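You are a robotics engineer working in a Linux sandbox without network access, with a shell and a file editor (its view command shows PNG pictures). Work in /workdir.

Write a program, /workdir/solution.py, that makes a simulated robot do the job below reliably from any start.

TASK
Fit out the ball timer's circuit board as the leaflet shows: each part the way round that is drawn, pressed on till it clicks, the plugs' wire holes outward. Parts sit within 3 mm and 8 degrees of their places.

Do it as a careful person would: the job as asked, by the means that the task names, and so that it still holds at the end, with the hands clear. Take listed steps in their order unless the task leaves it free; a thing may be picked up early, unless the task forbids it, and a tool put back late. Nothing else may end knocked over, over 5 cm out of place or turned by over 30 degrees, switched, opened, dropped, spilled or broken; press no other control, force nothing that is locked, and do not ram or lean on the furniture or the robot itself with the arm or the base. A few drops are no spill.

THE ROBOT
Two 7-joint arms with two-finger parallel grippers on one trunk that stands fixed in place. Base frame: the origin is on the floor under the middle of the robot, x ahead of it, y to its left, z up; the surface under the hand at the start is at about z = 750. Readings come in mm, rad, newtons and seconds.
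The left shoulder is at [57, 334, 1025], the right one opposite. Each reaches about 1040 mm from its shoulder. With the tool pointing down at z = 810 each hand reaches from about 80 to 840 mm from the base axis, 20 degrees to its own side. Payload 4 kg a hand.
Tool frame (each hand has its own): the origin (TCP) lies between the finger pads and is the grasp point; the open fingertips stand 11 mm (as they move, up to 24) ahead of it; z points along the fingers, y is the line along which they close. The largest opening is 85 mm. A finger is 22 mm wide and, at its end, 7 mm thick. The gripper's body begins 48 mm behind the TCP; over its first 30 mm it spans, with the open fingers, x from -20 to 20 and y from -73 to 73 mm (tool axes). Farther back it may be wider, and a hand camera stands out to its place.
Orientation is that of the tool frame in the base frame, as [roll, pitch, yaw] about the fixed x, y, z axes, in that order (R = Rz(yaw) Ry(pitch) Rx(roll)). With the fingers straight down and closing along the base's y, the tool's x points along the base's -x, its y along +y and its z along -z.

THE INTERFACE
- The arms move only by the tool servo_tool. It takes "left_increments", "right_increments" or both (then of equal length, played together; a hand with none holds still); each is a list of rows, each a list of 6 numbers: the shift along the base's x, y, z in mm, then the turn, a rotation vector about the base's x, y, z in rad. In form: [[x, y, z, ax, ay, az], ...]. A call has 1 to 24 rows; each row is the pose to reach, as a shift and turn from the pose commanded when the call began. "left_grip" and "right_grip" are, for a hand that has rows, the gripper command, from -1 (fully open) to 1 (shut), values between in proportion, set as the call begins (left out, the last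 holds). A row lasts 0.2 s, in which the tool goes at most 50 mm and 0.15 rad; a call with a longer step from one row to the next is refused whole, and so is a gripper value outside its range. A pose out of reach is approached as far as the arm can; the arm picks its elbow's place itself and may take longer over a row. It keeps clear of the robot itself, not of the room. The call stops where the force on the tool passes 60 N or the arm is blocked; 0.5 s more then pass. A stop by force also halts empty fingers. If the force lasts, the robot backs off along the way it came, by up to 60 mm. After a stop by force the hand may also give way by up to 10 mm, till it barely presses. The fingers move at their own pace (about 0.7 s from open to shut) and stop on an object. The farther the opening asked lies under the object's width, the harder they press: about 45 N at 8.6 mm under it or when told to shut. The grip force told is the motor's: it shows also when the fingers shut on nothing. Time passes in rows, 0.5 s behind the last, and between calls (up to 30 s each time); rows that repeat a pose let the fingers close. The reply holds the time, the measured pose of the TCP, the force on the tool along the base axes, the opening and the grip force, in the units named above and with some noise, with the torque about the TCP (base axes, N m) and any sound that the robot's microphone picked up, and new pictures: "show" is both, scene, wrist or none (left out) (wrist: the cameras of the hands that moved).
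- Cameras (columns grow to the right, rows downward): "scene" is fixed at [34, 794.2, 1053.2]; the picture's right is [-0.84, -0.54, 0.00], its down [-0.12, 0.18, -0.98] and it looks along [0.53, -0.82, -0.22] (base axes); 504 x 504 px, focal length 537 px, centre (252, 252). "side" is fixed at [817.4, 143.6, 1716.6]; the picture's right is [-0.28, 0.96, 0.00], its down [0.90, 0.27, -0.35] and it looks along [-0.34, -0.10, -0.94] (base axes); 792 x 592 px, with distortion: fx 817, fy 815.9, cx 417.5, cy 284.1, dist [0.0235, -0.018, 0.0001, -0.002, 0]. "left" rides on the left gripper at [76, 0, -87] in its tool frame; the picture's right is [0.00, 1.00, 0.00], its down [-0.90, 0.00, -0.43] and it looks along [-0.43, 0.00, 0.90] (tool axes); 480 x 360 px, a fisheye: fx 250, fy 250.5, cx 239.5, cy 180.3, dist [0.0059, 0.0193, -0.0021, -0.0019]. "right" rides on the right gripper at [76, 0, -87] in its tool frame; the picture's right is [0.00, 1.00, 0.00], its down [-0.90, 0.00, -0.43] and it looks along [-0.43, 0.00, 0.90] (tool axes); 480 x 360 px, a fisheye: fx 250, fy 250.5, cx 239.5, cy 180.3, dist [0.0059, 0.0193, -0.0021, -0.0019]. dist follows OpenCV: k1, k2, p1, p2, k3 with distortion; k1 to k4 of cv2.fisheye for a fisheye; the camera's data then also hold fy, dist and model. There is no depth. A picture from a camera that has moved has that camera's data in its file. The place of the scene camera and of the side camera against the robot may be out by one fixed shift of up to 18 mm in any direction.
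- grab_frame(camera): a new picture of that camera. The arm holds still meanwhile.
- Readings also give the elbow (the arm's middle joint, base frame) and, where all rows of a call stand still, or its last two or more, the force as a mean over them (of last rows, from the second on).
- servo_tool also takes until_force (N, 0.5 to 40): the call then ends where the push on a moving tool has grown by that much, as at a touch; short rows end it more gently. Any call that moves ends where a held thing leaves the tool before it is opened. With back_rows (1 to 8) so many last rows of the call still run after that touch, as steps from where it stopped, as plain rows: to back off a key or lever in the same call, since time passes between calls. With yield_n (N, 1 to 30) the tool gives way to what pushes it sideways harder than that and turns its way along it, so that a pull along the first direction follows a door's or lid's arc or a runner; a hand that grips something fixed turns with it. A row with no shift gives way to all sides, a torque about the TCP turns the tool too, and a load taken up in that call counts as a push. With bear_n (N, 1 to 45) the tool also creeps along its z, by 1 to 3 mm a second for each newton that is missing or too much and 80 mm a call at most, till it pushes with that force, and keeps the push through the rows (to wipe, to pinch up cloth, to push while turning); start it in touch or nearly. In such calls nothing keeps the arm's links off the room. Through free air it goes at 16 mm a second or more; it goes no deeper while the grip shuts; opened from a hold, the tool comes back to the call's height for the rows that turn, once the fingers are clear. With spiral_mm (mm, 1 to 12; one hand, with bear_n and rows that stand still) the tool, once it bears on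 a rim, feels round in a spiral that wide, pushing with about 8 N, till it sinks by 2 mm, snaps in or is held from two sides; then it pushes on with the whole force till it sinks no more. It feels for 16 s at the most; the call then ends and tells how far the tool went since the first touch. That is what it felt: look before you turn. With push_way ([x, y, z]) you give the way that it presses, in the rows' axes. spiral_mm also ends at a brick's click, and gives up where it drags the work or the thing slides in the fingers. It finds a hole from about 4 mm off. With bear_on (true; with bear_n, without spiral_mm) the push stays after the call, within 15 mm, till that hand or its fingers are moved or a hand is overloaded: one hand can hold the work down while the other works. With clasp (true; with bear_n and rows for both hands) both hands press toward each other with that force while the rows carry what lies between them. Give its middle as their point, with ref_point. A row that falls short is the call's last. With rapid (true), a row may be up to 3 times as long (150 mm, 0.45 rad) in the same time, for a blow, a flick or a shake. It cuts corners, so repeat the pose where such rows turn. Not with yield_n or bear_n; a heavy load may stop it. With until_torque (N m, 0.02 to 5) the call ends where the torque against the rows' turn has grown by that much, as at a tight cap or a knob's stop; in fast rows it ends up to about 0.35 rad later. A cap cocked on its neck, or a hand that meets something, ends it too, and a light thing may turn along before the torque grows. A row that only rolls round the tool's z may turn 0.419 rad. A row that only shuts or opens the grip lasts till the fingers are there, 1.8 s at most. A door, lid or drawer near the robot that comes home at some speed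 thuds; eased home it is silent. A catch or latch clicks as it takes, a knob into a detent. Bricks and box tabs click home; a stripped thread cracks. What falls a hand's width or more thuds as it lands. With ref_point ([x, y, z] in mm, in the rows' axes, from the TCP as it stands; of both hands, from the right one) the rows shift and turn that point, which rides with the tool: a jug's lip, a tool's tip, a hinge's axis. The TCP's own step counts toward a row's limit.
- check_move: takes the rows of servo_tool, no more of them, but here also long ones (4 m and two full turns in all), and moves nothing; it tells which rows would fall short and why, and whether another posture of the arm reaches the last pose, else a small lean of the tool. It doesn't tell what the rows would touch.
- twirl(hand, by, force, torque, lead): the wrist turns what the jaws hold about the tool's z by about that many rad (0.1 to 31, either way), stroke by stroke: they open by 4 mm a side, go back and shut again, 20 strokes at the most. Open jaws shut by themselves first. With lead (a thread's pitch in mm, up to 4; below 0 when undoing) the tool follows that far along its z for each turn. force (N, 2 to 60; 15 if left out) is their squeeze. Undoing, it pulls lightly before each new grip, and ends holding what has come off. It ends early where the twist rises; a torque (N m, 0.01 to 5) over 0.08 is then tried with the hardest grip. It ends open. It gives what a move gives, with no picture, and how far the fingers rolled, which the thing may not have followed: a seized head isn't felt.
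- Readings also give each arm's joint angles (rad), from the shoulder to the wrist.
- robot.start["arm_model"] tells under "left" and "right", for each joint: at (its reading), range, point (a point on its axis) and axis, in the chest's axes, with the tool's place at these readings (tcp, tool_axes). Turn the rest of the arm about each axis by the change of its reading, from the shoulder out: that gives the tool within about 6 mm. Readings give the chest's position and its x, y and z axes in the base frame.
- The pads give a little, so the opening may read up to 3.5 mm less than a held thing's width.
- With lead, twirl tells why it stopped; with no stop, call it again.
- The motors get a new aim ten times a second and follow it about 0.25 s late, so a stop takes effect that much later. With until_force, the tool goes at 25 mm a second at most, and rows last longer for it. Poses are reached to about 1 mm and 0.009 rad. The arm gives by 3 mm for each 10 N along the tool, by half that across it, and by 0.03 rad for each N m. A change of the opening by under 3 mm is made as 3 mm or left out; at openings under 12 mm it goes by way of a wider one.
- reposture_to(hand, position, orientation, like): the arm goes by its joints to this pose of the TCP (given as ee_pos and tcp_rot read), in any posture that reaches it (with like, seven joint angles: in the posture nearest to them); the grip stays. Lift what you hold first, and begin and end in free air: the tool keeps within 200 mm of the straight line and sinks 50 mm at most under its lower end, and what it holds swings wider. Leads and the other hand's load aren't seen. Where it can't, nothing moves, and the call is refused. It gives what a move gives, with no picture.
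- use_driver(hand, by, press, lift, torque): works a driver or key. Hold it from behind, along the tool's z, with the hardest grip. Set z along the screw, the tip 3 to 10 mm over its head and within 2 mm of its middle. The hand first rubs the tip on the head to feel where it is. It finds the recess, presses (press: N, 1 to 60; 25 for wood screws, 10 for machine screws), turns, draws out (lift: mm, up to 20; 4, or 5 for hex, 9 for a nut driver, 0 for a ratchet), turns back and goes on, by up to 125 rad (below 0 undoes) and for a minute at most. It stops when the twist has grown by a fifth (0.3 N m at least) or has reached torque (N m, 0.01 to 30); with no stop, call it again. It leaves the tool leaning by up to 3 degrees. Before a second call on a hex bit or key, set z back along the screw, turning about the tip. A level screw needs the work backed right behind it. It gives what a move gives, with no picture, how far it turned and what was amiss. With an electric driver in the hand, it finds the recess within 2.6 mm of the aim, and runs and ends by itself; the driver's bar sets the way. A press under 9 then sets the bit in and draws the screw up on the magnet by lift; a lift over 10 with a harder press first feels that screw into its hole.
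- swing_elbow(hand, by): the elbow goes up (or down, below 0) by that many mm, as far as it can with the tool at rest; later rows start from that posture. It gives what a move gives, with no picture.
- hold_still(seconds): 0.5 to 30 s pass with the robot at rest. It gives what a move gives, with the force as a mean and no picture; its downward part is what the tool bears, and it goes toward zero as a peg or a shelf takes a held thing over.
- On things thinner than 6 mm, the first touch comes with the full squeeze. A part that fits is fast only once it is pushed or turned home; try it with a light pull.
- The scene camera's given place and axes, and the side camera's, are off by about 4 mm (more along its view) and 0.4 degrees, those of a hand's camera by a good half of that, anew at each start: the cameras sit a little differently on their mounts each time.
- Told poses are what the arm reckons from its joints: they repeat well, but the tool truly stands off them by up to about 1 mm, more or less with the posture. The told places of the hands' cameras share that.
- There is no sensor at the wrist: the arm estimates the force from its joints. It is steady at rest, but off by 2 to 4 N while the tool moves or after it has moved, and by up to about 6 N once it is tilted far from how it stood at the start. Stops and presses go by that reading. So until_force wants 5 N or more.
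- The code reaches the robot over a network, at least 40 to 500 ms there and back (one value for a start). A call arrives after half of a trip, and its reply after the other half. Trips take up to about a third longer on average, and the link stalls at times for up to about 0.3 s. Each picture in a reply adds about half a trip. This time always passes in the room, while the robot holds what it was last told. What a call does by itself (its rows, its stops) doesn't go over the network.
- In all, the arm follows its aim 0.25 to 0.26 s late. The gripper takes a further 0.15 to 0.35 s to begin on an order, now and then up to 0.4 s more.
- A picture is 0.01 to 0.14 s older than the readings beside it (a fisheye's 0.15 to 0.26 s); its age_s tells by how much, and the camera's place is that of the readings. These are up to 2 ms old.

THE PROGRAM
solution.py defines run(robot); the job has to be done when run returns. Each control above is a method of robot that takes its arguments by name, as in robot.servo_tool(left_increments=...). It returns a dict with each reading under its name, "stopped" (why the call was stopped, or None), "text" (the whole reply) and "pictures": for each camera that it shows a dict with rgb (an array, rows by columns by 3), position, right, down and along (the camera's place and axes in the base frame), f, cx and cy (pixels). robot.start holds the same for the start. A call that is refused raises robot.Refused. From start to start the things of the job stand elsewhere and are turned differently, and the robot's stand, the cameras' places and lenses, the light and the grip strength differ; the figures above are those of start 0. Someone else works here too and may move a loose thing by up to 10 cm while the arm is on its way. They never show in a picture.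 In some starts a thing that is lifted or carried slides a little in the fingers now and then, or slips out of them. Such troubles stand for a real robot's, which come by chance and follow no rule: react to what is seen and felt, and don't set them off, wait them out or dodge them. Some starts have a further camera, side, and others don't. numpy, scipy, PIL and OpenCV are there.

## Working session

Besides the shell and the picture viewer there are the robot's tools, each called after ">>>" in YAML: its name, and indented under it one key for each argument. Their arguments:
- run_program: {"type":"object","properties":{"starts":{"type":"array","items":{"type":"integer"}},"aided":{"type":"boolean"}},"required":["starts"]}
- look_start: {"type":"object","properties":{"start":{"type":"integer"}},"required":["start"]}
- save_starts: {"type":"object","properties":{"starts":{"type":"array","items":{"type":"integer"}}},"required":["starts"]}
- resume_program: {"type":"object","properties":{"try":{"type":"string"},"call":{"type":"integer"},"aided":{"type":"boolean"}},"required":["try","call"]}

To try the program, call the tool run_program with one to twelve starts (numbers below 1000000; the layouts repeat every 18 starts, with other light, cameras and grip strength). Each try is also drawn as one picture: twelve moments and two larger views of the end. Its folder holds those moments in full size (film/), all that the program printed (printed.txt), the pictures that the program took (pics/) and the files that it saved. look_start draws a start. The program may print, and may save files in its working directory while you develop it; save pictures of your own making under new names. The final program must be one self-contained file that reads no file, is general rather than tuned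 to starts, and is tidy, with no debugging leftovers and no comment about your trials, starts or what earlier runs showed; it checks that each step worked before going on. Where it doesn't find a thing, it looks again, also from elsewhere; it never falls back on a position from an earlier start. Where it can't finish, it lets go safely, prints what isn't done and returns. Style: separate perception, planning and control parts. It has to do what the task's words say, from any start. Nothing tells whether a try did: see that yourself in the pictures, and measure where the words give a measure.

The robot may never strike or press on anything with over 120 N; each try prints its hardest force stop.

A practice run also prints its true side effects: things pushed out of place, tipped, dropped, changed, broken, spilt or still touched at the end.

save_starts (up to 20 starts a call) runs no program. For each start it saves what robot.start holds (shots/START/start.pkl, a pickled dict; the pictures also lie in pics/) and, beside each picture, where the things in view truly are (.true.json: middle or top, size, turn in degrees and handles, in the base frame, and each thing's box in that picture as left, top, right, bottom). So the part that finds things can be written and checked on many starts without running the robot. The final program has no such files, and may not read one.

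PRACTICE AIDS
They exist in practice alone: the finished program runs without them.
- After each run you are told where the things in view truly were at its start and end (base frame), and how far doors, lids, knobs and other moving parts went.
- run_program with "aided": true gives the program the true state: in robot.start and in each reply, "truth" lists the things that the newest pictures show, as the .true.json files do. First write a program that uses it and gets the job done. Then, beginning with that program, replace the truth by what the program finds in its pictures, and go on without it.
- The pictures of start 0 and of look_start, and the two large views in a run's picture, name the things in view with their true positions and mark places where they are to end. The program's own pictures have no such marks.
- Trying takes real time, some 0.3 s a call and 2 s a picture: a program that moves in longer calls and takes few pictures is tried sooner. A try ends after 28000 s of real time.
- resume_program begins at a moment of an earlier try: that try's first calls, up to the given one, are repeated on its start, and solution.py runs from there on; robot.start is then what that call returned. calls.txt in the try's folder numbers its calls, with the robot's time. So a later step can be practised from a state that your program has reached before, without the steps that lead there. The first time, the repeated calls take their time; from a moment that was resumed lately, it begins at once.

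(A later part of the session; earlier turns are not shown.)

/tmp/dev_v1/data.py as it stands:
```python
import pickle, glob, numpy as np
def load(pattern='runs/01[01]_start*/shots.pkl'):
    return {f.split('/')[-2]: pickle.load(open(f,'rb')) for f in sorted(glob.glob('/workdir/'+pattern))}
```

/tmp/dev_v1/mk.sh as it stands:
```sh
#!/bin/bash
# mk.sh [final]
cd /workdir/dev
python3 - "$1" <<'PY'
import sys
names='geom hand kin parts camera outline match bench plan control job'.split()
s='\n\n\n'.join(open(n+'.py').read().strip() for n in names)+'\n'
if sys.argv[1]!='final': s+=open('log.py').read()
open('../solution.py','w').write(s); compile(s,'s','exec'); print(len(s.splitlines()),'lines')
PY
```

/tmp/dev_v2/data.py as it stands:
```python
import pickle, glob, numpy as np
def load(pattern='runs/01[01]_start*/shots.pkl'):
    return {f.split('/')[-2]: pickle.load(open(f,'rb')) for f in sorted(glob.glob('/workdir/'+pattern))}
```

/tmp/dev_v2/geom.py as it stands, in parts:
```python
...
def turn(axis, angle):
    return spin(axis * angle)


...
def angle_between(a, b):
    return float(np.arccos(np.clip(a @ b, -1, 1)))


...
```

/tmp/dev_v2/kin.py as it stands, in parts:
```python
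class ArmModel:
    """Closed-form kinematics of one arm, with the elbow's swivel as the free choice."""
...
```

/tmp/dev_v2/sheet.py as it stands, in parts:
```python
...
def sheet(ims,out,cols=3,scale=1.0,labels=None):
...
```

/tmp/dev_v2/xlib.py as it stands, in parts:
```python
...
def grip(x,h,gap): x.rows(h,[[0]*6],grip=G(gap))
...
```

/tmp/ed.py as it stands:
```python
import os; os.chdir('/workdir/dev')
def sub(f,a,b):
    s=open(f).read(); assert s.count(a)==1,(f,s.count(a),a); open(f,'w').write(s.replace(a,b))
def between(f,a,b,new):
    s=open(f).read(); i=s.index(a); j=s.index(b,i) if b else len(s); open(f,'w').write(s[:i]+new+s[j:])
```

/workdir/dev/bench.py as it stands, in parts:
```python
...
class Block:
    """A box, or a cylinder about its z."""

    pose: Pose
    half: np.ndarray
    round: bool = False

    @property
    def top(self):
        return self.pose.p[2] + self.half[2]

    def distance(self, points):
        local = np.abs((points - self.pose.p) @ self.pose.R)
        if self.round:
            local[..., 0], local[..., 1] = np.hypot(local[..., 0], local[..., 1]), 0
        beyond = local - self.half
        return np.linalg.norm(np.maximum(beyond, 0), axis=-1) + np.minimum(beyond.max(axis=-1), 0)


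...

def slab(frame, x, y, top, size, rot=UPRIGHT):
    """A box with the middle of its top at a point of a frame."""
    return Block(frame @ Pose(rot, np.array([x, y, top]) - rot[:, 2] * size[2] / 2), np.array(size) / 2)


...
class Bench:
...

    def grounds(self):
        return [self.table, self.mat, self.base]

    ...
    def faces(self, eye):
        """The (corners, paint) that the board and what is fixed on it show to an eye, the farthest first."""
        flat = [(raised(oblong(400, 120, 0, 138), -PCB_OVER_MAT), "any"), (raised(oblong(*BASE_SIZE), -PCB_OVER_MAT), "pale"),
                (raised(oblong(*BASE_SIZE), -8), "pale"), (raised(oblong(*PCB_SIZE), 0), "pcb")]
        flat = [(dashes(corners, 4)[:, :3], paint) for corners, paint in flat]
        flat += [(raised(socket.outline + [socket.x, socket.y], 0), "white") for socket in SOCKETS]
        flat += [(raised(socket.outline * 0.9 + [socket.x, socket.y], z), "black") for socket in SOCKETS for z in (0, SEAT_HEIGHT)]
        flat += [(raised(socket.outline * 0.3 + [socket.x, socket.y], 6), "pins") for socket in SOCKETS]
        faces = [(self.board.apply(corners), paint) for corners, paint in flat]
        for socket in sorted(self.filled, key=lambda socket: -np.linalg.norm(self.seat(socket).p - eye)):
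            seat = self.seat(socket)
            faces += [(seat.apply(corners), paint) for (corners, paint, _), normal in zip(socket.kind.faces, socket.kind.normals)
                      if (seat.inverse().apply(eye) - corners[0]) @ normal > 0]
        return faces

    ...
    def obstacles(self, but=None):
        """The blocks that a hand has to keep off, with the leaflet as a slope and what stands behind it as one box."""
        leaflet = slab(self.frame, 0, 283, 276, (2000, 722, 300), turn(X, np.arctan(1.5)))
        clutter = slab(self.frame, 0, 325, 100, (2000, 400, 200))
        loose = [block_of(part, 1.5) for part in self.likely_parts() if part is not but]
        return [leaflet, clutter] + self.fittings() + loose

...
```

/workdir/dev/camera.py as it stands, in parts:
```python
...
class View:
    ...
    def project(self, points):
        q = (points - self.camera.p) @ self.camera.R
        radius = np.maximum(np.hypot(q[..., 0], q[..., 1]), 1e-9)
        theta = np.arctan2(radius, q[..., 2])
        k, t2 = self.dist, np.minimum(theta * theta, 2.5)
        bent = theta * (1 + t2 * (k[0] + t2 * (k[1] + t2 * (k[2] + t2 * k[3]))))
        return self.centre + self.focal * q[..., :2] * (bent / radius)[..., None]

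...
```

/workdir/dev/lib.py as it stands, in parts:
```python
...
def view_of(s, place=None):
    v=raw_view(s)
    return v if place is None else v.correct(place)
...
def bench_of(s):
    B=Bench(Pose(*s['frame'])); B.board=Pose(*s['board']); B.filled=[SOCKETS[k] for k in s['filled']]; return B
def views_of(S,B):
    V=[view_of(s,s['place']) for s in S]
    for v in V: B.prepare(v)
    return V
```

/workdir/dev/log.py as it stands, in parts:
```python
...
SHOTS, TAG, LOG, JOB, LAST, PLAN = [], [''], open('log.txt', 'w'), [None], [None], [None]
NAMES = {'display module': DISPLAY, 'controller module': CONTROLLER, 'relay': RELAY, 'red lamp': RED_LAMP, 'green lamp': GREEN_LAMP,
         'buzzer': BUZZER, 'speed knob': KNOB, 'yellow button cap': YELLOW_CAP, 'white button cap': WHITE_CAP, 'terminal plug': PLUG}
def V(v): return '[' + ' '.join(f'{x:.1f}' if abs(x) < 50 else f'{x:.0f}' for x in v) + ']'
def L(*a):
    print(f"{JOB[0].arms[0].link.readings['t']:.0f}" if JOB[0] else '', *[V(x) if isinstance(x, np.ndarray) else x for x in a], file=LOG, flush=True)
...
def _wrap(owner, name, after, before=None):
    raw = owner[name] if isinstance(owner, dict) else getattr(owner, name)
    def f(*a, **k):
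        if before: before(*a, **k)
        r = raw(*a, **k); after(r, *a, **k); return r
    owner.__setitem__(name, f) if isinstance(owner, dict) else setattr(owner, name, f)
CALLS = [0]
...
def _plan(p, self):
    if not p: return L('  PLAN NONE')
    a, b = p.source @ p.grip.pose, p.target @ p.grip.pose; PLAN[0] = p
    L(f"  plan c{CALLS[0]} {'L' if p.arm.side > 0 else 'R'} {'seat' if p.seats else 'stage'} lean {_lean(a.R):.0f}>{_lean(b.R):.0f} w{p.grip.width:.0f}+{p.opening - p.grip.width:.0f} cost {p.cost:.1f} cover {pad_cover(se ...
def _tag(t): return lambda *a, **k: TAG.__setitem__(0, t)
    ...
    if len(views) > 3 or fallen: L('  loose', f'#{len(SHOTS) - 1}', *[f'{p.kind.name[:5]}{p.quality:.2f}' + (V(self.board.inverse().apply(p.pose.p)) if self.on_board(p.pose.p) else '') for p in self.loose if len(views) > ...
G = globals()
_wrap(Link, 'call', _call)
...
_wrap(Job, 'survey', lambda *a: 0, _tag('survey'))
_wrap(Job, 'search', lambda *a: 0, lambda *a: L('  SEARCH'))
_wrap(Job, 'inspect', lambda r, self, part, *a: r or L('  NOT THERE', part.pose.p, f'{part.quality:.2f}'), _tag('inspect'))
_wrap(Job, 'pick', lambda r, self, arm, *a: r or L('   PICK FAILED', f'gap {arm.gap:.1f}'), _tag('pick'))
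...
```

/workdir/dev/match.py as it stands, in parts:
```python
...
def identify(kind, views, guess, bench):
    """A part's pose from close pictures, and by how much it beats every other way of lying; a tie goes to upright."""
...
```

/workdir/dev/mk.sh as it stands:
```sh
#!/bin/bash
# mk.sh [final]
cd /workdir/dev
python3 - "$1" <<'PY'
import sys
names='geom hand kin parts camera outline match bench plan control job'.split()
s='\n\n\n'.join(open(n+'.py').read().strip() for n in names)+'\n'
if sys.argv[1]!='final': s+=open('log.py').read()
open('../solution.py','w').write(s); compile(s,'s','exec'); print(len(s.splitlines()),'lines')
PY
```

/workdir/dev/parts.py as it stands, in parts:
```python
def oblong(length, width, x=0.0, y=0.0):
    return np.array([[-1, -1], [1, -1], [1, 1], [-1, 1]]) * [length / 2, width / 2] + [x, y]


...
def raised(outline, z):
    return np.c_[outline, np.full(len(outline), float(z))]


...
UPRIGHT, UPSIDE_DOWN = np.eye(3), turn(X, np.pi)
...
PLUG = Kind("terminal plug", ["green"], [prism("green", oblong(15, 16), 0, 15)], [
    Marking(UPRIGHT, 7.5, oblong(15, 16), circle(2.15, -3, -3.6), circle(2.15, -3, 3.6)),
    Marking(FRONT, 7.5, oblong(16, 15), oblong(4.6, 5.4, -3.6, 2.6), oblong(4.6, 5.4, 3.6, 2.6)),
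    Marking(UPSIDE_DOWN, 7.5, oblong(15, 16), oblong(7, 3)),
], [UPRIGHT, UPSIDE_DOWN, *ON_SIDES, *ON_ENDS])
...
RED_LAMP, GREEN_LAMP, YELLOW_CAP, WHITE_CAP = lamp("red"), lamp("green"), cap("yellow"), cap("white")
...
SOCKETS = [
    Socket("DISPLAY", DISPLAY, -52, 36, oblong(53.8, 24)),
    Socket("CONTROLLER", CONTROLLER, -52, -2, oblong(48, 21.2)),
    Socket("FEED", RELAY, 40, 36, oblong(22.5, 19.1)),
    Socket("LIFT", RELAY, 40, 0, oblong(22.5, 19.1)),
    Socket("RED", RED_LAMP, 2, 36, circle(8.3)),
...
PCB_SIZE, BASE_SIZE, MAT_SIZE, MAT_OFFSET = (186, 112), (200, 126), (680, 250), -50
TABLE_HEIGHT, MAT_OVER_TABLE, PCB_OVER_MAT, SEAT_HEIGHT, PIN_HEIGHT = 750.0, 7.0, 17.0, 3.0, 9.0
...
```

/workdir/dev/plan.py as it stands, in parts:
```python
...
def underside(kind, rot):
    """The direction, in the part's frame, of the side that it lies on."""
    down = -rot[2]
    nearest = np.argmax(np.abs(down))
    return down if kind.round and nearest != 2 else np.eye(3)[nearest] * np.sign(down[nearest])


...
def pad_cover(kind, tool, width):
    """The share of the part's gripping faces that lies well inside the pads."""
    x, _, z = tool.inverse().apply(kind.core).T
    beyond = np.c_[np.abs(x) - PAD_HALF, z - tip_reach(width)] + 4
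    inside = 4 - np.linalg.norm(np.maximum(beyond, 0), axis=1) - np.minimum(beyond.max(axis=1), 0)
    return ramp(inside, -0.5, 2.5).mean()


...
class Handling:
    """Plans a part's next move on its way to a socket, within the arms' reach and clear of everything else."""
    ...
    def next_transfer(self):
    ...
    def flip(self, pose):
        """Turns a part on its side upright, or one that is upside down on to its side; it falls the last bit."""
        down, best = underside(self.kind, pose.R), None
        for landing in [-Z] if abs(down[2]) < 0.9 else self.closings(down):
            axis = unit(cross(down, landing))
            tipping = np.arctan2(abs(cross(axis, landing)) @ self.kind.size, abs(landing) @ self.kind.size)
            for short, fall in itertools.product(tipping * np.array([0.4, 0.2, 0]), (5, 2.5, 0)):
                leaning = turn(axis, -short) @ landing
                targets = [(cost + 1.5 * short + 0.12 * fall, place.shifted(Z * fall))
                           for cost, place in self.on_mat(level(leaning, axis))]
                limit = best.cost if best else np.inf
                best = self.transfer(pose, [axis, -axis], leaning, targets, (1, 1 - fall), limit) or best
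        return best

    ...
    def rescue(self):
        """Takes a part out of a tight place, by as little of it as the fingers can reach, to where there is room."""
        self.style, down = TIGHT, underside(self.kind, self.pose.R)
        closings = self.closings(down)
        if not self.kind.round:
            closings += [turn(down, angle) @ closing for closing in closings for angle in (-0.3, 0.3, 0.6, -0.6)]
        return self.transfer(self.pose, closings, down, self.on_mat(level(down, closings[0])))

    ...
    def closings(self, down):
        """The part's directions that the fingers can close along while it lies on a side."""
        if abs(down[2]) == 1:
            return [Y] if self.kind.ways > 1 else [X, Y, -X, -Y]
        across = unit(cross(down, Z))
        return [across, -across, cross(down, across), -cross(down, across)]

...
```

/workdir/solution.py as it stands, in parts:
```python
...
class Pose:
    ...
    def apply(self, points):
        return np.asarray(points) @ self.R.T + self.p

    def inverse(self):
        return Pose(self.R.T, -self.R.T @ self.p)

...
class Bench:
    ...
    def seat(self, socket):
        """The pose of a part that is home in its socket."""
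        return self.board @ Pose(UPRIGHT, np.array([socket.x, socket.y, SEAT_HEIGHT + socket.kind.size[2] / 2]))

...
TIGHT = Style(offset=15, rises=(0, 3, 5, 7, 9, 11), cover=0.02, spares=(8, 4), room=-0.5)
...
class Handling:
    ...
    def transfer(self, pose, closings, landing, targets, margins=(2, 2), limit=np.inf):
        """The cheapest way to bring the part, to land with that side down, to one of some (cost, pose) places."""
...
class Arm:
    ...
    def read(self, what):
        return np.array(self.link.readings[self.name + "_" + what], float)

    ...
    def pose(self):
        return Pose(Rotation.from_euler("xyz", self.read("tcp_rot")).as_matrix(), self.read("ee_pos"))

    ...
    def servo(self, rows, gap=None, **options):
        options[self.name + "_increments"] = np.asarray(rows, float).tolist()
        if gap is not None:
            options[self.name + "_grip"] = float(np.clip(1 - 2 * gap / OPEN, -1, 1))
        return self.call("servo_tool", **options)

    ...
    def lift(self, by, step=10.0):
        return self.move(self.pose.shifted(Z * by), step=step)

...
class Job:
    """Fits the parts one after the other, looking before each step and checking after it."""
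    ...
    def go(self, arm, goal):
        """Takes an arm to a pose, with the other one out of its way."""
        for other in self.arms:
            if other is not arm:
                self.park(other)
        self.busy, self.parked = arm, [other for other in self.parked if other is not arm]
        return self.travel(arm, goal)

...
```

```bash
cd /workdir/runs; for r in 022_*; do echo "## $r"; grep -E "STOP|DROPPED|SEARCH|NOT THERE|FAILED|NONE|TOP|False|end real" $r/log.txt | cut -c1-170; grep -E "home" $r/log.txt | awk '{printf "%s ", $4}'; echo; done; grep -E "home" 022_start47/log.txt | cut -c1-150
```

```text
## 022_start42
810 end real 1002 pics 63 [76 -1.8 -86] [75 -2.1 -85]
True True True True True True True True True True True True 
## 022_start43
698    pick #47 False q -0.48 moved [-6.0 4.5]
698    PICK FAILED gap 85.3
710   NOT THERE [668 222 765] 0.85
710   SEARCH
1144 end real 1291 pics 84 [74 -1.3 -86] [76 -0.8 -90]
True True True True True True True True True True True True 
## 022_start47
407   NOT THERE [651 -160 767] 0.65
1108 end real 1321 pics 74 [77 1.2 -89] [74 -1.9 -82]
True True True True True True True True True True True True 
## 022_start52
843 end real 1056 pics 63 [76 0.1 -84] [77 -2.5 -90]
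True True True True True True True True True True True True 
192    home c75 True z [5.0 3.0 -0.6 -0.5 -0.5] Fz 7 12 18 5 3 side 4 tilt 1 xy [-0.4 0.5] rot 1.0
327    home c133 True z [4.0 2.3 0.6 -2.4 -2.3 -2.3] Fz 6 13 16 26 6 4 side 5 tilt 2 xy [0.3 0.8] rot 1.5
392    home c163 True z [5.2 3.5 -0.5 -0.4 -0.4] Fz 6 9 17 5 4 side 4 tilt 1 xy [-0.4 -0.6] rot 0.3
463    home c197 True z [5.4 3.4 -0.3 -0.2 -0.2] Fz 6 12 17 5 3 side 2 tilt 1 xy [-0.8 0.0] rot 0.4
592    home c254 True z [3.6 0.6 -2.8 -2.7] Fz 8 10 19 4 side 5 tilt 5 xy [-0.4 0.4] rot 1.2
749    home c329 True z [3.5 -1.6 -1.5] Fz 8 11 5 side 3 tilt 5 xy [-0.7 0.4] rot 0.5
824    home c360 True z [4.0 1.8 -2.5 -2.4] Fz 7 13 17 5 side 3 tilt 3 xy [-0.3 0.5] rot 1.0
875    home c387 True z [5.5 2.8 -0.6 -0.6] Fz 6 11 19 4 side 3 tilt 1 xy [1.0 -0.3] rot 0.7
928    home c414 True z [4.6 -0.4 -0.4] Fz 7 9 3 side 3 tilt 1 xy [0.2 0.2] rot 0.3
980    home c440 True z [4.9 2.6 -1.0 -0.8] Fz 4 11 17 2 side 3 tilt 1 xy [-1.1 -0.8] rot 1.1
1041    home c469 True z [5.8 4.0 0.2 0.3 0.3] Fz 6 11 17 4 2 side 3 tilt 1 xy [-0.3 -0.3] rot 0.1
1092    home c496 True z [4.9 3.0 -0.6 -0.6 -0.6] Fz 7 13 18 7 4 side 3 tilt 1 xy [0.1 -0.5] rot 0.1
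```

View /workdir/runs/022_start43/film.png

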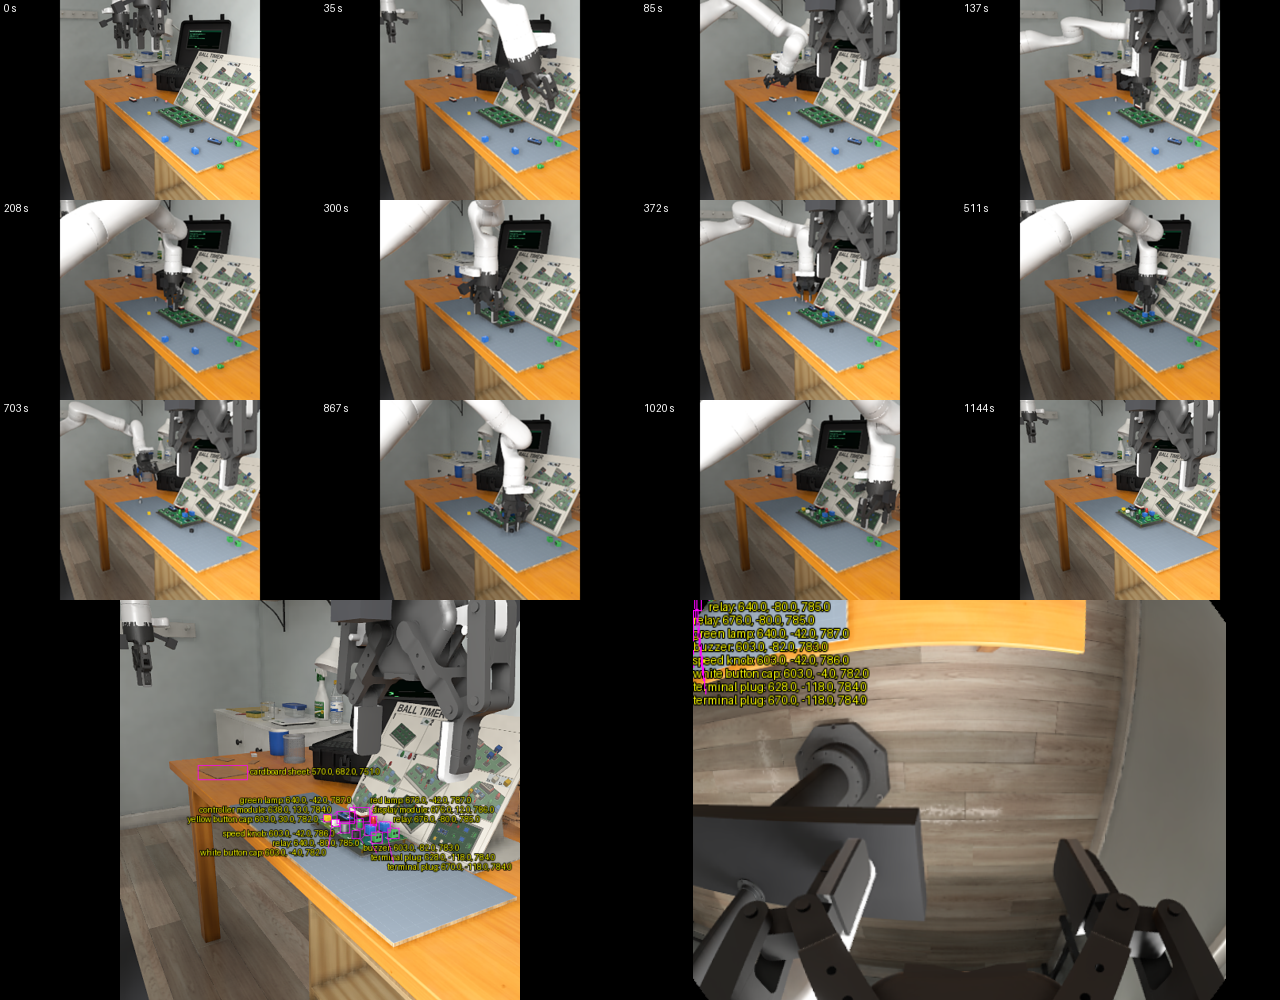

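```bash
cd /workdir/dev; cat > exp2.py <<'E'


_rng = np.random.default_rng(int(time.time()) % 1000)
_done = set()
_offer0 = Job.offer
def _offer(self, arm, part, transfer):
    key = tuple(np.round(self.bench.board.inverse().apply(transfer.target.p) / 10).tolist())
    first = key not in _done
    _done.add(key)
    if first and _rng.uniform() < 0.6:
        on = self.bench.board.inverse().apply(transfer.target.p)
        f = _rng.uniform(0, 1)
        spot = self.bench.board.apply([np.clip(on[0] + _rng.normal(0, 30), -85, 85), on[1] * f + (1 - f) * -60, on[2] + _rng.uniform(25, 45)])
        goal = Pose(transfer.target.R, spot) @ transfer.grip.pose
        if self.go(arm, goal):
            L('   TEST DROP', f'c{CALLS[0]}', self.bench.board.inverse().apply(spot))
            arm.load = None
            arm.servo([[k * 6.0, 0, 0, 0, 0, 0] for k in range(1, 4)], transfer.grip.width + 8)
            arm.lift(10)
            arm.servo(arm.STILL, 0)
            raise Dropped
    return _offer0(self, arm, part, transfer)
Job.offer = _offer
E
cat > /tmp/e.py <<'E'
exec(open('/tmp/ed.py').read())
sub('log.py','''G = globals()''','''def _lies(kind):
    B = JOB[0].bench
    T = [t for t in LAST[0] or [] if NAMES.get(t['name']) is kind and all(np.linalg.norm(B.seat(s).p - t['centre']) > 6 for s in B.filled)]
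    return 'LIES ' + ' '.join(V(B.board.inverse().apply(t['centre'])) + f"t{t['tilt']}" for t in T)
G = globals()''')
sub('log.py',"L('  NOT THERE', part.pose.p, f'{part.quality:.2f}')","L('  NOT THERE', self.bench.board.inverse().apply(part.pose.p), f'{part.quality:.2f}', _lies(part.kind))")
sub('log.py',"_wrap(Job, 'search', lambda *a: 0,","_wrap(Job, 'search', lambda r, self, kind, *a: L('  searched', _lies(kind)),")
sub('log.py',"if not p: return L('  PLAN NONE')","if not p: return L('  PLAN NONE', f'c{CALLS[0]}', _lies(self.kind))")
sub('log.py',"{'seat' if p.seats else 'stage'}","{'seat' if p.seats else 'RESCUE' if self.style is TIGHT else 'stage'}")
E
python3 /tmp/e.py; ./mk.sh; cat exp2.py >> ../solution.py
```

```text
1783 lines
```

>>> run_program:
  starts: [49,50,51,53]
  aided: true

```text
start 49: the program ran to its end; ended at 2558 s after 1198 calls; force stops 0; side effects: none; picture: runs/023_start49/film.png
truly, at the start (base frame, mm): display module middle [626.0, 292.0, 765.0], turned -38.0 degrees; controller module middle [708.0, -309.0, 764.0], turned 170.0 degrees; relay middle [657.0, -232.0, 765.0], turned 70.0 degrees; relay middle [472.0, -320.0, 765.0], turned -49.0 degrees; red lamp middle [640.0, -114.0, 763.0], turned -34.0 degrees; green lamp middle [592.0, 197.0, 763.0], turned 126.0 degrees; buzzer middle [511.0, 32.0, 763.0], turned -36.0 degrees; speed knob middle [473.0, 193.0, 765.0], turned -162.0 degrees; yellow button cap middle [480.0, -8.0, 762.0], turned 134.0 degrees; white button cap middle [600.0, 238.0, 762.0], turned 21.0 degrees; terminal plug middle [466.0, -73.0, 764.0], turned -116.0 degrees; terminal plug middle [559.0, -155.0, 764.0], turned 107.0 degrees; grey work board middle [590.0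, 10.0, 753.0], turned -90.0 degrees; timer circuit board middle [640.0, 10.0, 770.0], turned -90.0 degrees
truly, at the end (base frame, mm): display module middle [676.0, 62.0, 786.0], turned -90.0 degrees; controller module middle [638.0, 62.0, 784.0], turned -90.0 degrees; relay middle [676.0, -30.0, 785.0], turned -90.0 degrees; relay middle [640.0, -30.0, 785.0], turned -90.0 degrees; red lamp middle [654.0, 41.0, 780.0], turned -148.0 degrees; green lamp middle [640.0, 8.0, 787.0], turned -79.0 degrees; buzzer middle [603.0, -32.0, 783.0], turned -49.0 degrees; speed knob middle [603.0, 8.0, 786.0], turned -165.0 degrees; yellow button cap middle [603.0, 80.0, 782.0], turned 90.0 degrees; white button cap middle [603.0, 46.0, 782.0], turned 1.0 degrees; terminal plug middle [720.0, -60.0, 763.0], turned 87.0 degrees; terminal plug middle [670.0, -68.0, 784.0], turned -90.0 degrees; cardboard sheet middle [570.0, 732.0, 751.0], turned -82.0 degrees
truly, parts that move: space key slides from 0 (shut) to 2 (open) mm: -0 at the start, -0 to -0 on the way, -0 at the end; X key slides from 0 (shut) to 2 (open) mm: -0 at the start, -0 to -0 on the way, -0 at the end; C key slides from 0 (shut) to 2 (open) mm: -0 at the start, -0 to -0 on the way, -0 at the end; V key slides from 0 (shut) to 2 (open) mm: -0 at the start, -0 to -0 on the way, -0 at the end; carrying handle turns from 0 (shut) to 90 (open) degrees: 0 at the start, 0 to 0 on the way, 0 at the end; ctrl key slides from 0 (shut) to 2 (open) mm: -0 at the start, -0 to -0 on the way, -0 at the end; fn key slides from 0 (shut) to 2 (open) mm: -0 at the start, -0 to -0 on the way, -0 at the end; alt key slides from 0 (shut) to 2 (open) mm: -0 at the start, -0 to -0 on the way, -0 at the end
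Not done: the red lamp at RED.
Not done: the terminal plug at GATE B.

start 50: the program ran to its end; ended at 2330 s after 990 calls; force stops 0; side effects: none; picture: runs/023_start50/film.png
truly, at the start (base frame, mm): display module middle [574.0, 164.0, 765.0], turned -105.0 degrees; controller module middle [598.0, -328.0, 764.0], turned -7.0 degrees; relay middle [639.0, -166.0, 765.0], turned -121.0 degrees; relay middle [653.0, -328.0, 765.0], turned -30.0 degrees; red lamp middle [648.0, 314.0, 763.0], turned -50.0 degrees; green lamp middle [753.0, -136.0, 763.0], turned 125.0 degrees; buzzer middle [643.0, 365.0, 756.0], turned -29.0 degrees; speed knob middle [566.0, 299.0, 765.0], turned 137.0 degrees; yellow button cap middle [540.0, -31.0, 762.0], turned 102.0 degrees; white button cap middle [522.0, 211.0, 762.0], turned 23.0 degrees; terminal plug middle [522.0, -278.0, 764.0], turned -75.0 degrees; terminal plug middle [593.0, -141.0, 764.0], turned -120.0 degrees; grey work board middle [640.0, 10.0, 753.0], turned -90.0 degrees; ctrl key middle [865.0, 490.0, 854.0], slid to -0.0 (shut 0.0, open 2.0); timer circuit board middle [690.0, 10.0, 770.0], turned -90.0 degrees; fn key middle [877.0, 473.0, 854.0], slid to -0.0 (shut 0.0, open 2.0)
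truly, at the end (base frame, mm): display module middle [726.0, 61.0, 786.0], turned -90.0 degrees; controller module middle [688.0, 62.0, 784.0], turned -90.0 degrees; relay middle [725.0, -31.0, 786.0], turned -95.0 degrees; relay middle [689.0, -31.0, 785.0], turned -95.0 degrees; red lamp middle [725.0, 7.0, 787.0], turned 78.0 degrees; green lamp middle [689.0, 7.0, 787.0], turned 125.0 degrees; buzzer middle [652.0, -32.0, 783.0], turned -69.0 degrees; speed knob middle [652.0, 8.0, 786.0], turned -43.0 degrees; yellow button cap middle [653.0, 80.0, 782.0], turned -91.0 degrees; white button cap middle [653.0, 46.0, 782.0], turned 0.0 degrees; terminal plug middle [719.0, -69.0, 784.0], turned -91.0 degrees; terminal plug middle [677.0, -68.0, 784.0], turned -91.0 degrees
truly, parts that move: ctrl key slides from 0 (shut) to 2 (open) mm: -0 at the start, -0 to -0 on the way, -0 at the end; fn key slides from 0 (shut) to 2 (open) mm: -0 at the start, -0 to -0 on the way, -0 at the end; alt key slides from 0 (shut) to 2 (open) mm: -0 at the start, -0 to -0 on the way, -0 at the end; left shift key slides from 0 (shut) to 2 (open) mm: -0 at the start, -0 to -0 on the way, -0 at the end; carrying handle turns from 0 (shut) to 90 (open) degrees: 0 at the start, 0 to 0 on the way, 0 at the end
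All parts are fitted.

start 51: the program ran to its end; ended at 3183 s after 1224 calls; force stops 0; side effects: none; picture: runs/023_start51/film.png
truly, at the start (base frame, mm): display module middle [545.0, 48.0, 765.0], turned -143.0 degrees; controller module middle [636.0, -319.0, 764.0], turned 45.0 degrees; relay middle [539.0, -344.0, 765.0], turned -168.0 degrees; relay middle [569.0, -12.0, 765.0], turned 139.0 degrees; red lamp middle [762.0, 170.0, 763.0], turned 13.0 degrees; green lamp middle [707.0, 110.0, 763.0], turned -128.0 degrees; buzzer middle [568.0, -116.0, 763.0], turned -53.0 degrees; speed knob middle [560.0, 133.0, 765.0], turned -34.0 degrees; yellow button cap middle [620.0, 314.0, 755.0], turned 101.0 degrees; white button cap middle [583.0, 246.0, 762.0], turned -148.0 degrees; terminal plug middle [542.0, -243.0, 764.0], turned -43.0 degrees; terminal plug middle [718.0, -313.0, 764.0], turned 24.0 degrees; grey work board middle [640.0, -40.0, 753.0], turned -90.0 degrees; timer circuit board middle [690.0, -40.0, 770.0], turned -90.0 degrees
truly, at the end (base frame, mm): display module middle [555.0, 18.0, 782.0], turned -86.0 degrees; controller module middle [690.0, 13.0, 784.0], turned -89.0 degrees; relay middle [728.0, -80.0, 786.0], turned -87.0 degrees; relay middle [692.0, -80.0, 785.0], turned -90.0 degrees; red lamp middle [728.0, -42.0, 787.0], turned -152.0 degrees; green lamp middle [692.0, -42.0, 787.0], turned 22.0 degrees; buzzer middle [655.0, -82.0, 783.0], turned -131.0 degrees; speed knob middle [655.0, -42.0, 786.0], turned -37.0 degrees; yellow button cap middle [655.0, 30.0, 782.0], turned 180.0 degrees; white button cap middle [655.0, -4.0, 782.0], turned -1.0 degrees; terminal plug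 middle [722.0, -118.0, 784.0], turned -90.0 degrees; terminal plug middle [680.0, -118.0, 784.0], turned -90.0 degrees; cardboard sheet middle [620.0, 682.0, 751.0], turned -82.0 degrees
truly, parts that move: ctrl key slides from 0 (shut) to 2 (open) mm: -0 at the start, -0 to -0 on the way, -0 at the end; fn key slides from 0 (shut) to 2 (open) mm: -0 at the start, -0 to -0 on the way, -0 at the end; alt key slides from 0 (shut) to 2 (open) mm: -0 at the start, -0 to -0 on the way, -0 at the end; left shift key slides from 0 (shut) to 2 (open) mm: -0 at the start, -0 to -0 on the way, -0 at the end; carrying handle turns from 0 (shut) to 90 (open) degrees: 0 at the start, 0 to 0 on the way, 0 at the end; space key slides from 0 (shut) to 2 (open) mm: -0 at the start, -0 to -0 on the way, -0 at the end; left arrow key slides from 0 (shut) to 2 (open) mm: -0 at the start, -0 to -0 on the way, -0 at the end; up arrow key slides from 0 (shut) to 2 (open) mm: -0 at the start, -0 to -0 on the way, -0 at the end
Not done: the display at DISPLAY.

start 53: the program ran to its end; ended at 2255 s after 943 calls; force stops 0; side effects: none; picture: runs/023_start53/film.png
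truly, at the start (base frame, mm): display module middle [649.0, 160.0, 765.0], turned 78.0 degrees; controller module middle [661.0, -321.0, 764.0], turned 60.0 degrees; relay middle [594.0, 32.0, 765.0], turned -133.0 degrees; relay middle [698.0, -228.0, 765.0], turned 176.0 degrees; red lamp middle [639.0, 42.0, 763.0], turned -3.0 degrees; green lamp middle [579.0, -217.0, 763.0], turned 13.0 degrees; buzzer middle [571.0, 239.0, 763.0], turned 52.0 degrees; speed knob middle [647.0, -74.0, 765.0], turned -85.0 degrees; yellow button cap middle [587.0, 187.0, 762.0], turned -19.0 degrees; white button cap middle [723.0, 182.0, 762.0], turned 131.0 degrees; terminal plug middle [756.0, -279.0, 764.0], turned 3.0 degrees; terminal plug middle [747.0, -148.0, 764.0], turned -159.0 degrees
truly, at the end (base frame, mm): display module middle [777.0, 62.0, 786.0], turned -89.0 degrees; controller module middle [739.0, 62.0, 784.0], turned -88.0 degrees; relay middle [742.0, -30.0, 785.0], turned -89.0 degrees; relay middle [778.0, -30.0, 786.0], turned -90.0 degrees; red lamp middle [778.0, 8.0, 787.0], turned 56.0 degrees; green lamp middle [742.0, 8.0, 787.0], turned 42.0 degrees; buzzer middle [705.0, -33.0, 783.0], turned 26.0 degrees; speed knob middle [704.0, 8.0, 786.0], turned -57.0 degrees; yellow button cap middle [704.0, 79.0, 782.0], turned 91.0 degrees; white button cap middle [704.0, 45.0, 782.0], turned 90.0 degrees; terminal plug middle [772.0, -68.0, 784.0], turned -90.0 degrees; terminal plug middle [730.0, -68.0, 784.0], turned -90.0 degrees
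truly, parts that move: space key slides from 0 (shut) to 2 (open) mm: -0 at the start, -0 to -0 on the way, -0 at the end; carrying handle turns from 0 (shut) to 90 (open) degrees: 0 at the start, 0 to 0 on the way, 0 at the end; ctrl key slides from 0 (shut) to 2 (open) mm: -0 at the start, -0 to -0 on the way, -0 at the end; fn key slides from 0 (shut) to 2 (open) mm: -0 at the start, -0 to -0 on the way, -0 at the end; alt key slides from 0 (shut) to 2 (open) mm: -0 at the start, -0 to -0 on the way, -0 at the end; left shift key slides from 0 (shut) to 2 (open) mm: -0 at the start, -0 to -0 on the way, -0 at the end
All parts are fitted.
```

```bash
cd /workdir/runs; for r in 023_*; do echo "## $r drops $(grep -c 'TEST DROP' $r/log.txt) searches $(grep -c SEARCH $r/log.txt) rescue $(grep -c RESCUE $r/log.txt) $(tail -1 $r/log.txt | cut -c1-40)"; done; sed -n '/== RED/,/== GREEN/p' 023_start49/log.txt | grep -v board | cut -c1-150 | head -50
```

```text
## 023_start49 drops 7 searches 13 rescue 0 2558 end real 3266 pics 275 [75 2.1 -88]
## 023_start50 drops 7 searches 1 rescue 2 2330 end real 2863 pics 151 [76 0.4 -90]
## 023_start51 drops 6 searches 7 rescue 2 3183 end real 5326 pics 235 [75 2.2 -89]
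## 023_start53 drops 6 searches 1 rescue 2 2254 end real 2511 pics 149 [74 0.7 -90]
650 == RED
668   ident #43 n2 q 0.77 m inf err [-0.3 -0.2 -0.5] t104/104 y0
668   plan c280 R stage lean 0>0 w13+8 cost 2.8 cover 1.00
676    pick #44 True q 0.76 moved [0.2 0.0]
697    touch -1.4 gap 12.7
718   ident #46 n2 q 0.76 m 92 err [0.0 -1.1 0.3] t104/104 y0
718   plan c304 R stage lean 58>-33 w13+16 cost 2.5 cover 0.62
741    pick #47 True q 0.88 moved [-0.2 0.8]
764    touch -1.0 gap 12.5
784   ident #49 n2 q 0.75 m 79 err [-1.2 -0.1 -0.1] t0/0 y0
784   plan c334 R seat lean -10>-10 w13+16 cost 0.7 cover 0.65
790    pick #50 True q 0.73 moved [-1.0 -0.8]
800    TEST DROP c343 [-9.7 10.8 43.7]
804    DROPPED at [672 20.3 846]
816   loose #52 red l0.67[-30.8 13.4 5.2]
816   ident #52 n2 q 0.23 m 13 err [2.5 -7.6 5.2] t112/104 y0
816   NOT THERE [-9.6 28.5 9.0] 1.00 LIES [-30.5 14.1 5.0]t104
828   loose #54 red l0.67[-30.0 13.4 5.2]
828   ident #54 n2 q 0.69 m 55 err [-0.5 -0.5 0.2] t104/104 y0
828   PLAN NONE c360 LIES [-30.5 14.1 5.0]t104
828   SEARCH
892   loose #64 termi0.86 termi0.55 green0.75 white0.81 buzze0.65 yello0.66 speed0.63 red l0.62[-30.8 13.4 6.2] yello0.42
892   searched LIES [-30.7 13.0 4.6]t104
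907   loose #66 red l0.67[-31.6 13.4 6.2]
907   ident #66 n2 q 0.69 m 58 err [0.4 0.7 1.6] t104/104 y0
907   PLAN NONE c397 LIES [-30.7 13.0 4.6]t104
907   SEARCH
958   loose #76 termi0.73 termi0.71 speed0.72 green0.67 red l0.66[-29.2 11.8 8.0] white0.77 buzze0.61 yello0.56 yello0.42
958   searched LIES [-30.6 12.7 4.8]t104
971   loose #78 red l0.69[-30.0 13.4 5.2]
971   ident #78 n2 q 0.70 m 51 err [0.7 -0.6 0.3] t104/104 y0
971   PLAN NONE c429 LIES [-30.6 12.7 4.8]t104
971   SEARCH
1026   loose #88 termi0.85 green0.75 termi0.49 white0.72 red l0.61[-31.6 13.4 5.2] speed0.59 buzze0.47 yello0.43
1026   searched LIES [-30.3 13.3 4.8]t104
1040   loose #90 red l0.68[-30.8 13.4 6.2]
1040   ident #90 n2 q 0.70 m 55 err [0.1 0.5 1.6] t104/104 y0
1040   PLAN NONE c460 LIES [-30.3 13.3 4.8]t104
1040 FAILED RED
1040 == GREEN
2111 == RED
2111   SEARCH
2162   loose #206 red l0.67[-30.0 12.6 5.2] termi0.12 red l0.18[-17.0 11.7 33.9]
2162   searched LIES [-30.7 12.5 4.9]t104
2175   loose #208 red l0.69[-30.0 13.4 5.2] red l0.18[-17.0 11.7 33.9]
2175   ident #208 n2 q 0.70 m 60 err [1.2 -0.7 0.3] t104/104 y0
2175   PLAN NONE c1021 LIES [-30.7 12.5 4.9]t104
2189   loose #210 red l0.66[-30.0 13.4 5.2]
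2189   ident #210 n2 q 0.68 m 55 err [0.7 -0.5 0.3] t104/104 y0
2189   PLAN NONE c1026 LIES [-30.7 12.5 4.9]t104
```

```bash
cd /workdir/runs; sed -n '/== GATE B/,/FAILED GATE B/p' 023_start49/log.txt | grep -v board | cut -c1-130 | head -24; echo ....; sed -n '/== DISPLAY/,/FAILED DISP/p' 023_start51/log.txt | grep -v board | cut -c1-140 | head -34; cat /tmp/crop.py
```

```text
1903 == GATE B
1914   ident #160 n2 q 0.24 m 6 err [-3.4 -1.0 0.9] t90/123 y0
1914   NOT THERE [69 79 -14.0] 0.19 LIES [69 80 -11.3]t123
1914   SEARCH
1960   loose #170 termi0.12
1960   searched LIES [70 80 -12.0]t123
1978   ident #172 n2 q 0.20 m 9 err [-2.0 1.0 1.9] t90/123 y0
1978   NOT THERE [70 78 -9.7] 0.12 LIES [70 80 -12.0]t123
1978   SEARCH
2027   loose #182 termi0.14
2027   searched LIES [70 79 -12.5]t123
2047   ident #184 n2 q 0.23 m 2 err [-3.2 -0.2 0.9] t90/123 y0
2047   NOT THERE [71 78 -14.1] 0.14 LIES [70 79 -12.5]t123
2047   SEARCH
2092   loose #194 termi0.14
2092   searched LIES [70 80 -12.3]t123
2111   ident #196 n2 q 0.26 m 14 err [-3.2 0.0 0.9] t90/123 y0
2111   NOT THERE [69 78 -9.9] 0.14 LIES [70 80 -12.3]t123
2111 FAILED GATE B
2332 == GATE B
2351   ident #238 n2 q 0.24 m 3 err [-3.5 -0.2 0.9] t90/123 y0
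2351   NOT THERE [71 76 -11.8] 0.14 LIES [70 79 -13.1]t123
2351   SEARCH
2396   loose #248 termi0.14
....
61 == DISPLAY
81   ident #10 n2 q 0.59 m inf err [1.2 0.8 0.5] t0/0 y-1
81   plan c33 L seat lean 10>10 w50+16 cost 0.8 cover 0.57
98    pick #11 True q 0.62 moved [-0.2 -0.2]
111    TEST DROP c43 [-39.5 -37.3 48.1]
115    DROPPED at [672 -0.6 848]
127   loose #13 displ0.44[-48.8 11.8 9.5]
127   ident #13 n2 q 0.04 m 0 err [-42.0 -15.6 5.2] t27/168 y0
127   NOT THERE [-39.4 -19.4 9.0] 1.00 LIES [-48.0 9.7 10.0]t168
166   loose #15 displ0.48[-49.6 12.6 8.5]
166   ident #15 n2 q 0.49 m 0 err [2.9 0.6 -1.5] t180/168 y0
200   ident #16 n3 q 0.46 m 2 err [2.7 0.6 -1.0] t180/168 y0
200   ident #16 n3 q 0.46 m 1 err [2.9 0.6 -1.3] t180/168 y0
225   ident #17 n4 q 0.38 m 4 err [2.9 0.9 -0.8] t180/168 y0
225   ident #17 n4 q 0.38 m 3 err [3.2 0.6 -0.8] t180/168 y0
225   plan c67 L stage lean 10>10 w50+16 cost 1.1 cover 1.00
266    touch -0.2 gap 49.9
280   ident #19 n2 q 0.83 m 0 err [2.1 0.2 1.0] t180/180 y0
292   ident #20 n3 q 0.83 m 0 err [1.6 0.7 0.5] t180/180 y0
306   ident #21 n4 q 0.81 m 4 err [1.6 0.4 0.5] t180/180 y0
317   ident #22 n5 q 0.82 m 9 err [0.8 0.4 0.5] t180/180 y0
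317   ident #22 n5 q 0.81 m 9 err [1.1 0.7 0.5] t180/180 y0
317   plan c98 L stage lean 45>-45 w20+16 cost 0.8 cover 0.98
346    pick #23 True q 0.95 moved [0.2 -0.5]
370    touch -0.2 gap 19.9
390   NOT THERE [-210 -44.5 -8.0] 1.00 LIES [-210 -45.6 7.1]t90
390   SEARCH
441   loose #35 contr0.55 termi0.82 termi0.84 relay0.73 relay0.65 green0.85 white0.80 speed0.66 yello0.81 buzze0.68 red l0.62 speed0.37
441   searched LIES [-210 -45.3 6.8]t90
441   SEARCH
516   loose #45 contr0.57 termi0.85 relay0.71 termi0.73 relay0.57 green0.90 white0.89 yello0.78 buzze0.67 speed0.53 speed0.62 red l0.58 disp
516   searched LIES [-210 -45.3 6.8]t90
554   NOT THERE [-103 6.1 -9.7] 0.13 LIES [-210 -45.3 6.8]t90
554   SEARCH
import sys; sys.path.insert(0,'/workdir/dev')
from lib import *
S=pickle.load(open(sys.argv[1],'rb')); name=sys.argv[2]; idx=eval(sys.argv[3]); half=int(sys.argv[4]) if len(sys.argv)>4 else 30
ims=[];lab=[]
for k in idx:
    s=S[k]; v=view_of(s,s['place'])
    T=[t for t in s['truth'] if t['name']==name]
    if not T: continue
    t=min(T,key=lambda t:np.linalg.norm(np.array(t['centre'])-v.camera.p))
    c=v.project(np.array(t['centre'],float))
    ims.append(cv2.getRectSubPix(np.ascontiguousarray(s['rgb']),(2*half,2*half),tuple(map(float,c)))); lab.append(f"{k} t{t['tilt']} y{t['yaw']:.0f}")
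sheet(ims,'/tmp/v.png',6,200/2/half,lab)
```

```bash
cd /workdir/dev; python3 /tmp/crop.py ../runs/023_start49/shots.pkl 'terminal plug' '[]' 2>/dev/null; cat > /tmp/cr2.py <<'E'
import sys; sys.path.insert(0,'/workdir/dev')
from lib import *
S=pickle.load(open(sys.argv[1],'rb')); c=np.array(eval(sys.argv[2]),float); idx=eval(sys.argv[3]); half=int(sys.argv[4]) if len(sys.argv)>4 else 30
ims=[];lab=[]
for k in idx:
    s=S[k]; v=view_of(s,s['place'])
    ims.append(cv2.getRectSubPix(np.ascontiguousarray(s['rgb']),(2*half,2*half),tuple(map(float,v.project(c))))); lab.append(f"{k} {s['tag']}")
sheet(ims,'/tmp/v.png',4,280/2/half,lab)
E
python3 /tmp/cr2.py ../runs/023_start49/shots.pkl '[720,-60,763]' '[157,158,159,160,169,170,171,172]' 55; grep -B12 '== GATE B' ../runs/023_start49/log.txt | head -0; sed -n '/== GATE A/,/== GATE B/p' ../runs/023_start49/log.txt | grep -v board | cut -c1-130 | head -20
```

```text
1792 == GATE A
1801   ident #151 n2 q 0.72 m 34 err [0.8 0.1 0.1] t0/0 y2
1801   plan c834 R seat lean 0>0 w16+16 cost 0.5 cover 0.81
1819    pick #152 True q 0.85 moved [-1.2 -1.2]
1831    TEST DROP c846 [51 3.6 48.7]
1834    DROPPED at [663 -41.9 852]
1845   ident #154 n2 q -0.00 m 4 err [-62 24.8 38.0] t90/123 y0
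1845   NOT THERE [52 21.8 9.0] 1.00 LIES [71 79 -12.4]t123 [165 -82 -11.4]t0
1860   ident #156 n2 q 0.84 m 30 err [-0.2 -1.0 -0.1] t0/0 y-1
1860   plan c863 R seat lean 0>0 w16+16 cost 0.3 cover 0.81
1872    pick #157 True q 0.82 moved [0.2 0.5]
1889    seat #158 slide [1.2 -0.0 0.9] was err [-0.6 0.1 -0.7] t0/0 y-1
1900    home c882 True z [4.1 2.3 -1.4 -1.4] Fz 6 11 17 2 side 5 tilt 1 xy [-0.4 -0.2] rot 0.6
1903 == GATE B
```

View /tmp/v.png

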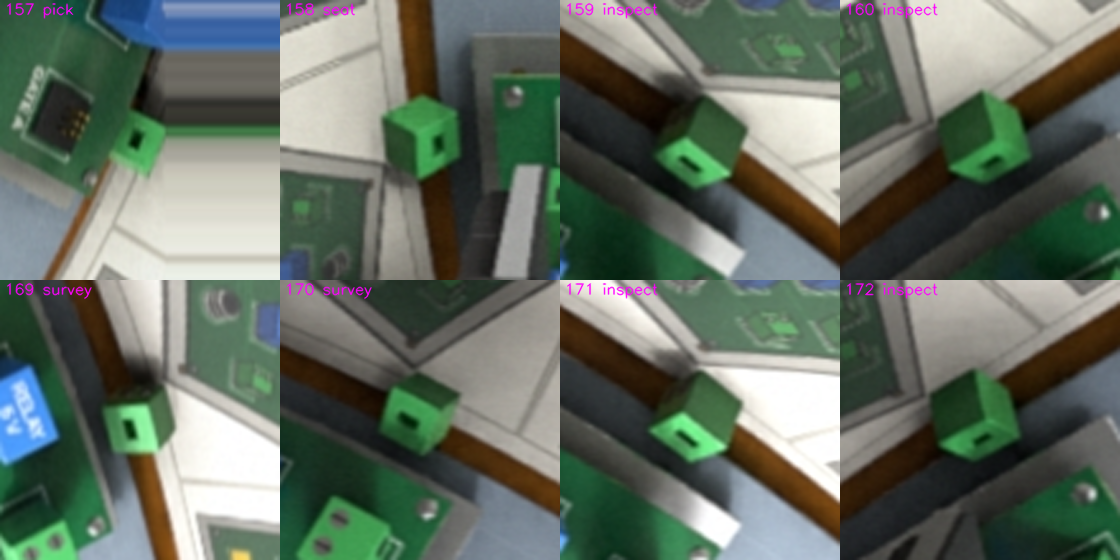

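```bash
cat > /tmp/e.py <<'E'
exec(open('/tmp/ed.py').read())
between('bench.py','        flat = [(raised(oblong(400','        flat = [(dashes','''        flat = [(self.board.inverse().apply(self.leaflet.apply(raised(oblong(600, 100, 0, 62), 0))), "any")]
        flat += [(raised(oblong(*BASE_SIZE), z), "pale") for z in (-PCB_OVER_MAT, -8)] + [(raised(oblong(*PCB_SIZE), 0), "pcb")]
''')
sub('bench.py','''    def grounds(self):''','''    @property
    def leaflet(self):
        """The frame of the leaflet's sloping face, at the middle of its foot."""
        return self.frame @ Pose(turn(X, np.arctan(1.5)), np.array([0, 83, -PCB_OVER_MAT - MAT_OVER_TABLE]))

    def grounds(self):''')
sub('bench.py',"leaflet = slab(self.frame, 0, 283, 276, (2000, 722, 300), turn(X, np.arctan(1.5)))","leaflet = slab(self.leaflet, 0, 361, 0, (2000, 722, 300))")
sub('bench.py','''def slab(frame, x, y, top, size, rot=UPRIGHT):
    """A box with the middle of its top at a point of a frame."""
    return Block(frame @ Pose(rot, np.array([x, y, top]) - rot[:, 2] * size[2] / 2), np.array(size) / 2)''','''def slab(frame, x, y, top, size):
    """A box with the middle of its top at a point of a frame."""
    return Block(frame @ Pose(UPRIGHT, np.array([x, y, top - size[2] / 2])), np.array(size) / 2)''')
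sub('plan.py','''        if not self.kind.round:
            closings += [turn''','''        if not (self.kind.round and abs(down[2]) == 1):
            closings += [turn''')
sub('plan.py','''        for landing in [-Z] if abs(down[2]) < 0.9 else self.closings(down):
''','''        sides = [underside(self.kind, rest) for rest in self.kind.rests if abs(rest[2, 2]) < 0.9]
        for landing in [-Z] if abs(down[2]) < 0.9 else sides:
''')
E
python3 /tmp/e.py
cat > /tmp/g1.py <<'E'
import sys; sys.path.insert(0,'/workdir/dev')
from lib import *
st=pickle.load(open('/workdir/shots/0/start.pkl','rb'))
ARMS=[ArmModel(st['arm_model'][h],np.array(st['chest position']),st['chest axes']) for h in ('left','right')]
def lean(R): return np.degrees(np.arctan2(R[2,0],-R[2,2]))
S=pickle.load(open('/workdir/runs/023_start49/shots.pkl','rb'))
ims=[]
for k,kind,c,sock in ((160,PLUG,[720,-60,763],11),(172,PLUG,[720,-60,763],11),(184,PLUG,[720,-60,763],11),(54,RED_LAMP,[654,41,780],4),(66,RED_LAMP,[654,41,780],4)):
    B=bench_of(S[k]); V=views_of(S[k-1:k+1],B)
    p=identify(kind,V,np.array(c,float),B); B.loose=[p]
    print(k,f'q{p.quality:.2f} m{p.margin:.0f} tilt {np.degrees(angle_between(p.pose.R[:,2],Z)):.0f}',p.pose.p-c,end=' ')
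    h=Handling(B,ARMS,ARMS[0],p,SOCKETS[sock]); t=h.next_transfer()
    print(t and (h.style is TIGHT, round(lean((t.source@t.grip.pose).R)),t.grip.width,t.opening,round(t.cost,1),round(pad_cover(kind,t.grip.pose,t.grip.width),2)))
    if kind is PLUG and k<180:
        for v in V:
            im=v.rgb.copy(); m=v.backdrop[...,0]==1; im[m]=im[m]*0.6+[100,0,0]
            ims.append(cv2.resize(cv2.getRectSubPix(np.clip(im,0,255).astype(np.uint8),(160,160),tuple(map(float,v.project(np.array(c,float))))),(320,320)))
cv2.imwrite('/tmp/v.png',np.hstack(ims)[...,::-1])
E
python3 /tmp/g1.py
```

```text
160 q0.64 m1 tilt 53 [-0.5  -0.5  -1.15] (False, 21, np.float64(16.0), np.float64(32.0), np.float64(2.4), np.float64(0.31))
172 q0.60 m7 tilt 52 [ 0.5   1.   -0.65] (False, 12, np.float64(16.0), np.float64(32.0), np.float64(2.9), np.float64(0.18))
184 q0.45 m6 tilt 0 [-1.    0.    0.85] (True, -20, np.float64(21.7), np.float64(29.7), np.float64(1.9), np.float64(0.42))
54 q0.69 m54 tilt 104 [-0.75 -0.5   0.19] (True, 0, np.float64(15.5), np.float64(23.5), np.float64(1.9), np.float64(0.41))
66 q0.70 m57 tilt 104 [0.5  0.5  1.59] (True, 0, np.float64(15.5), np.float64(23.5), np.float64(1.8), np.float64(0.46))
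```

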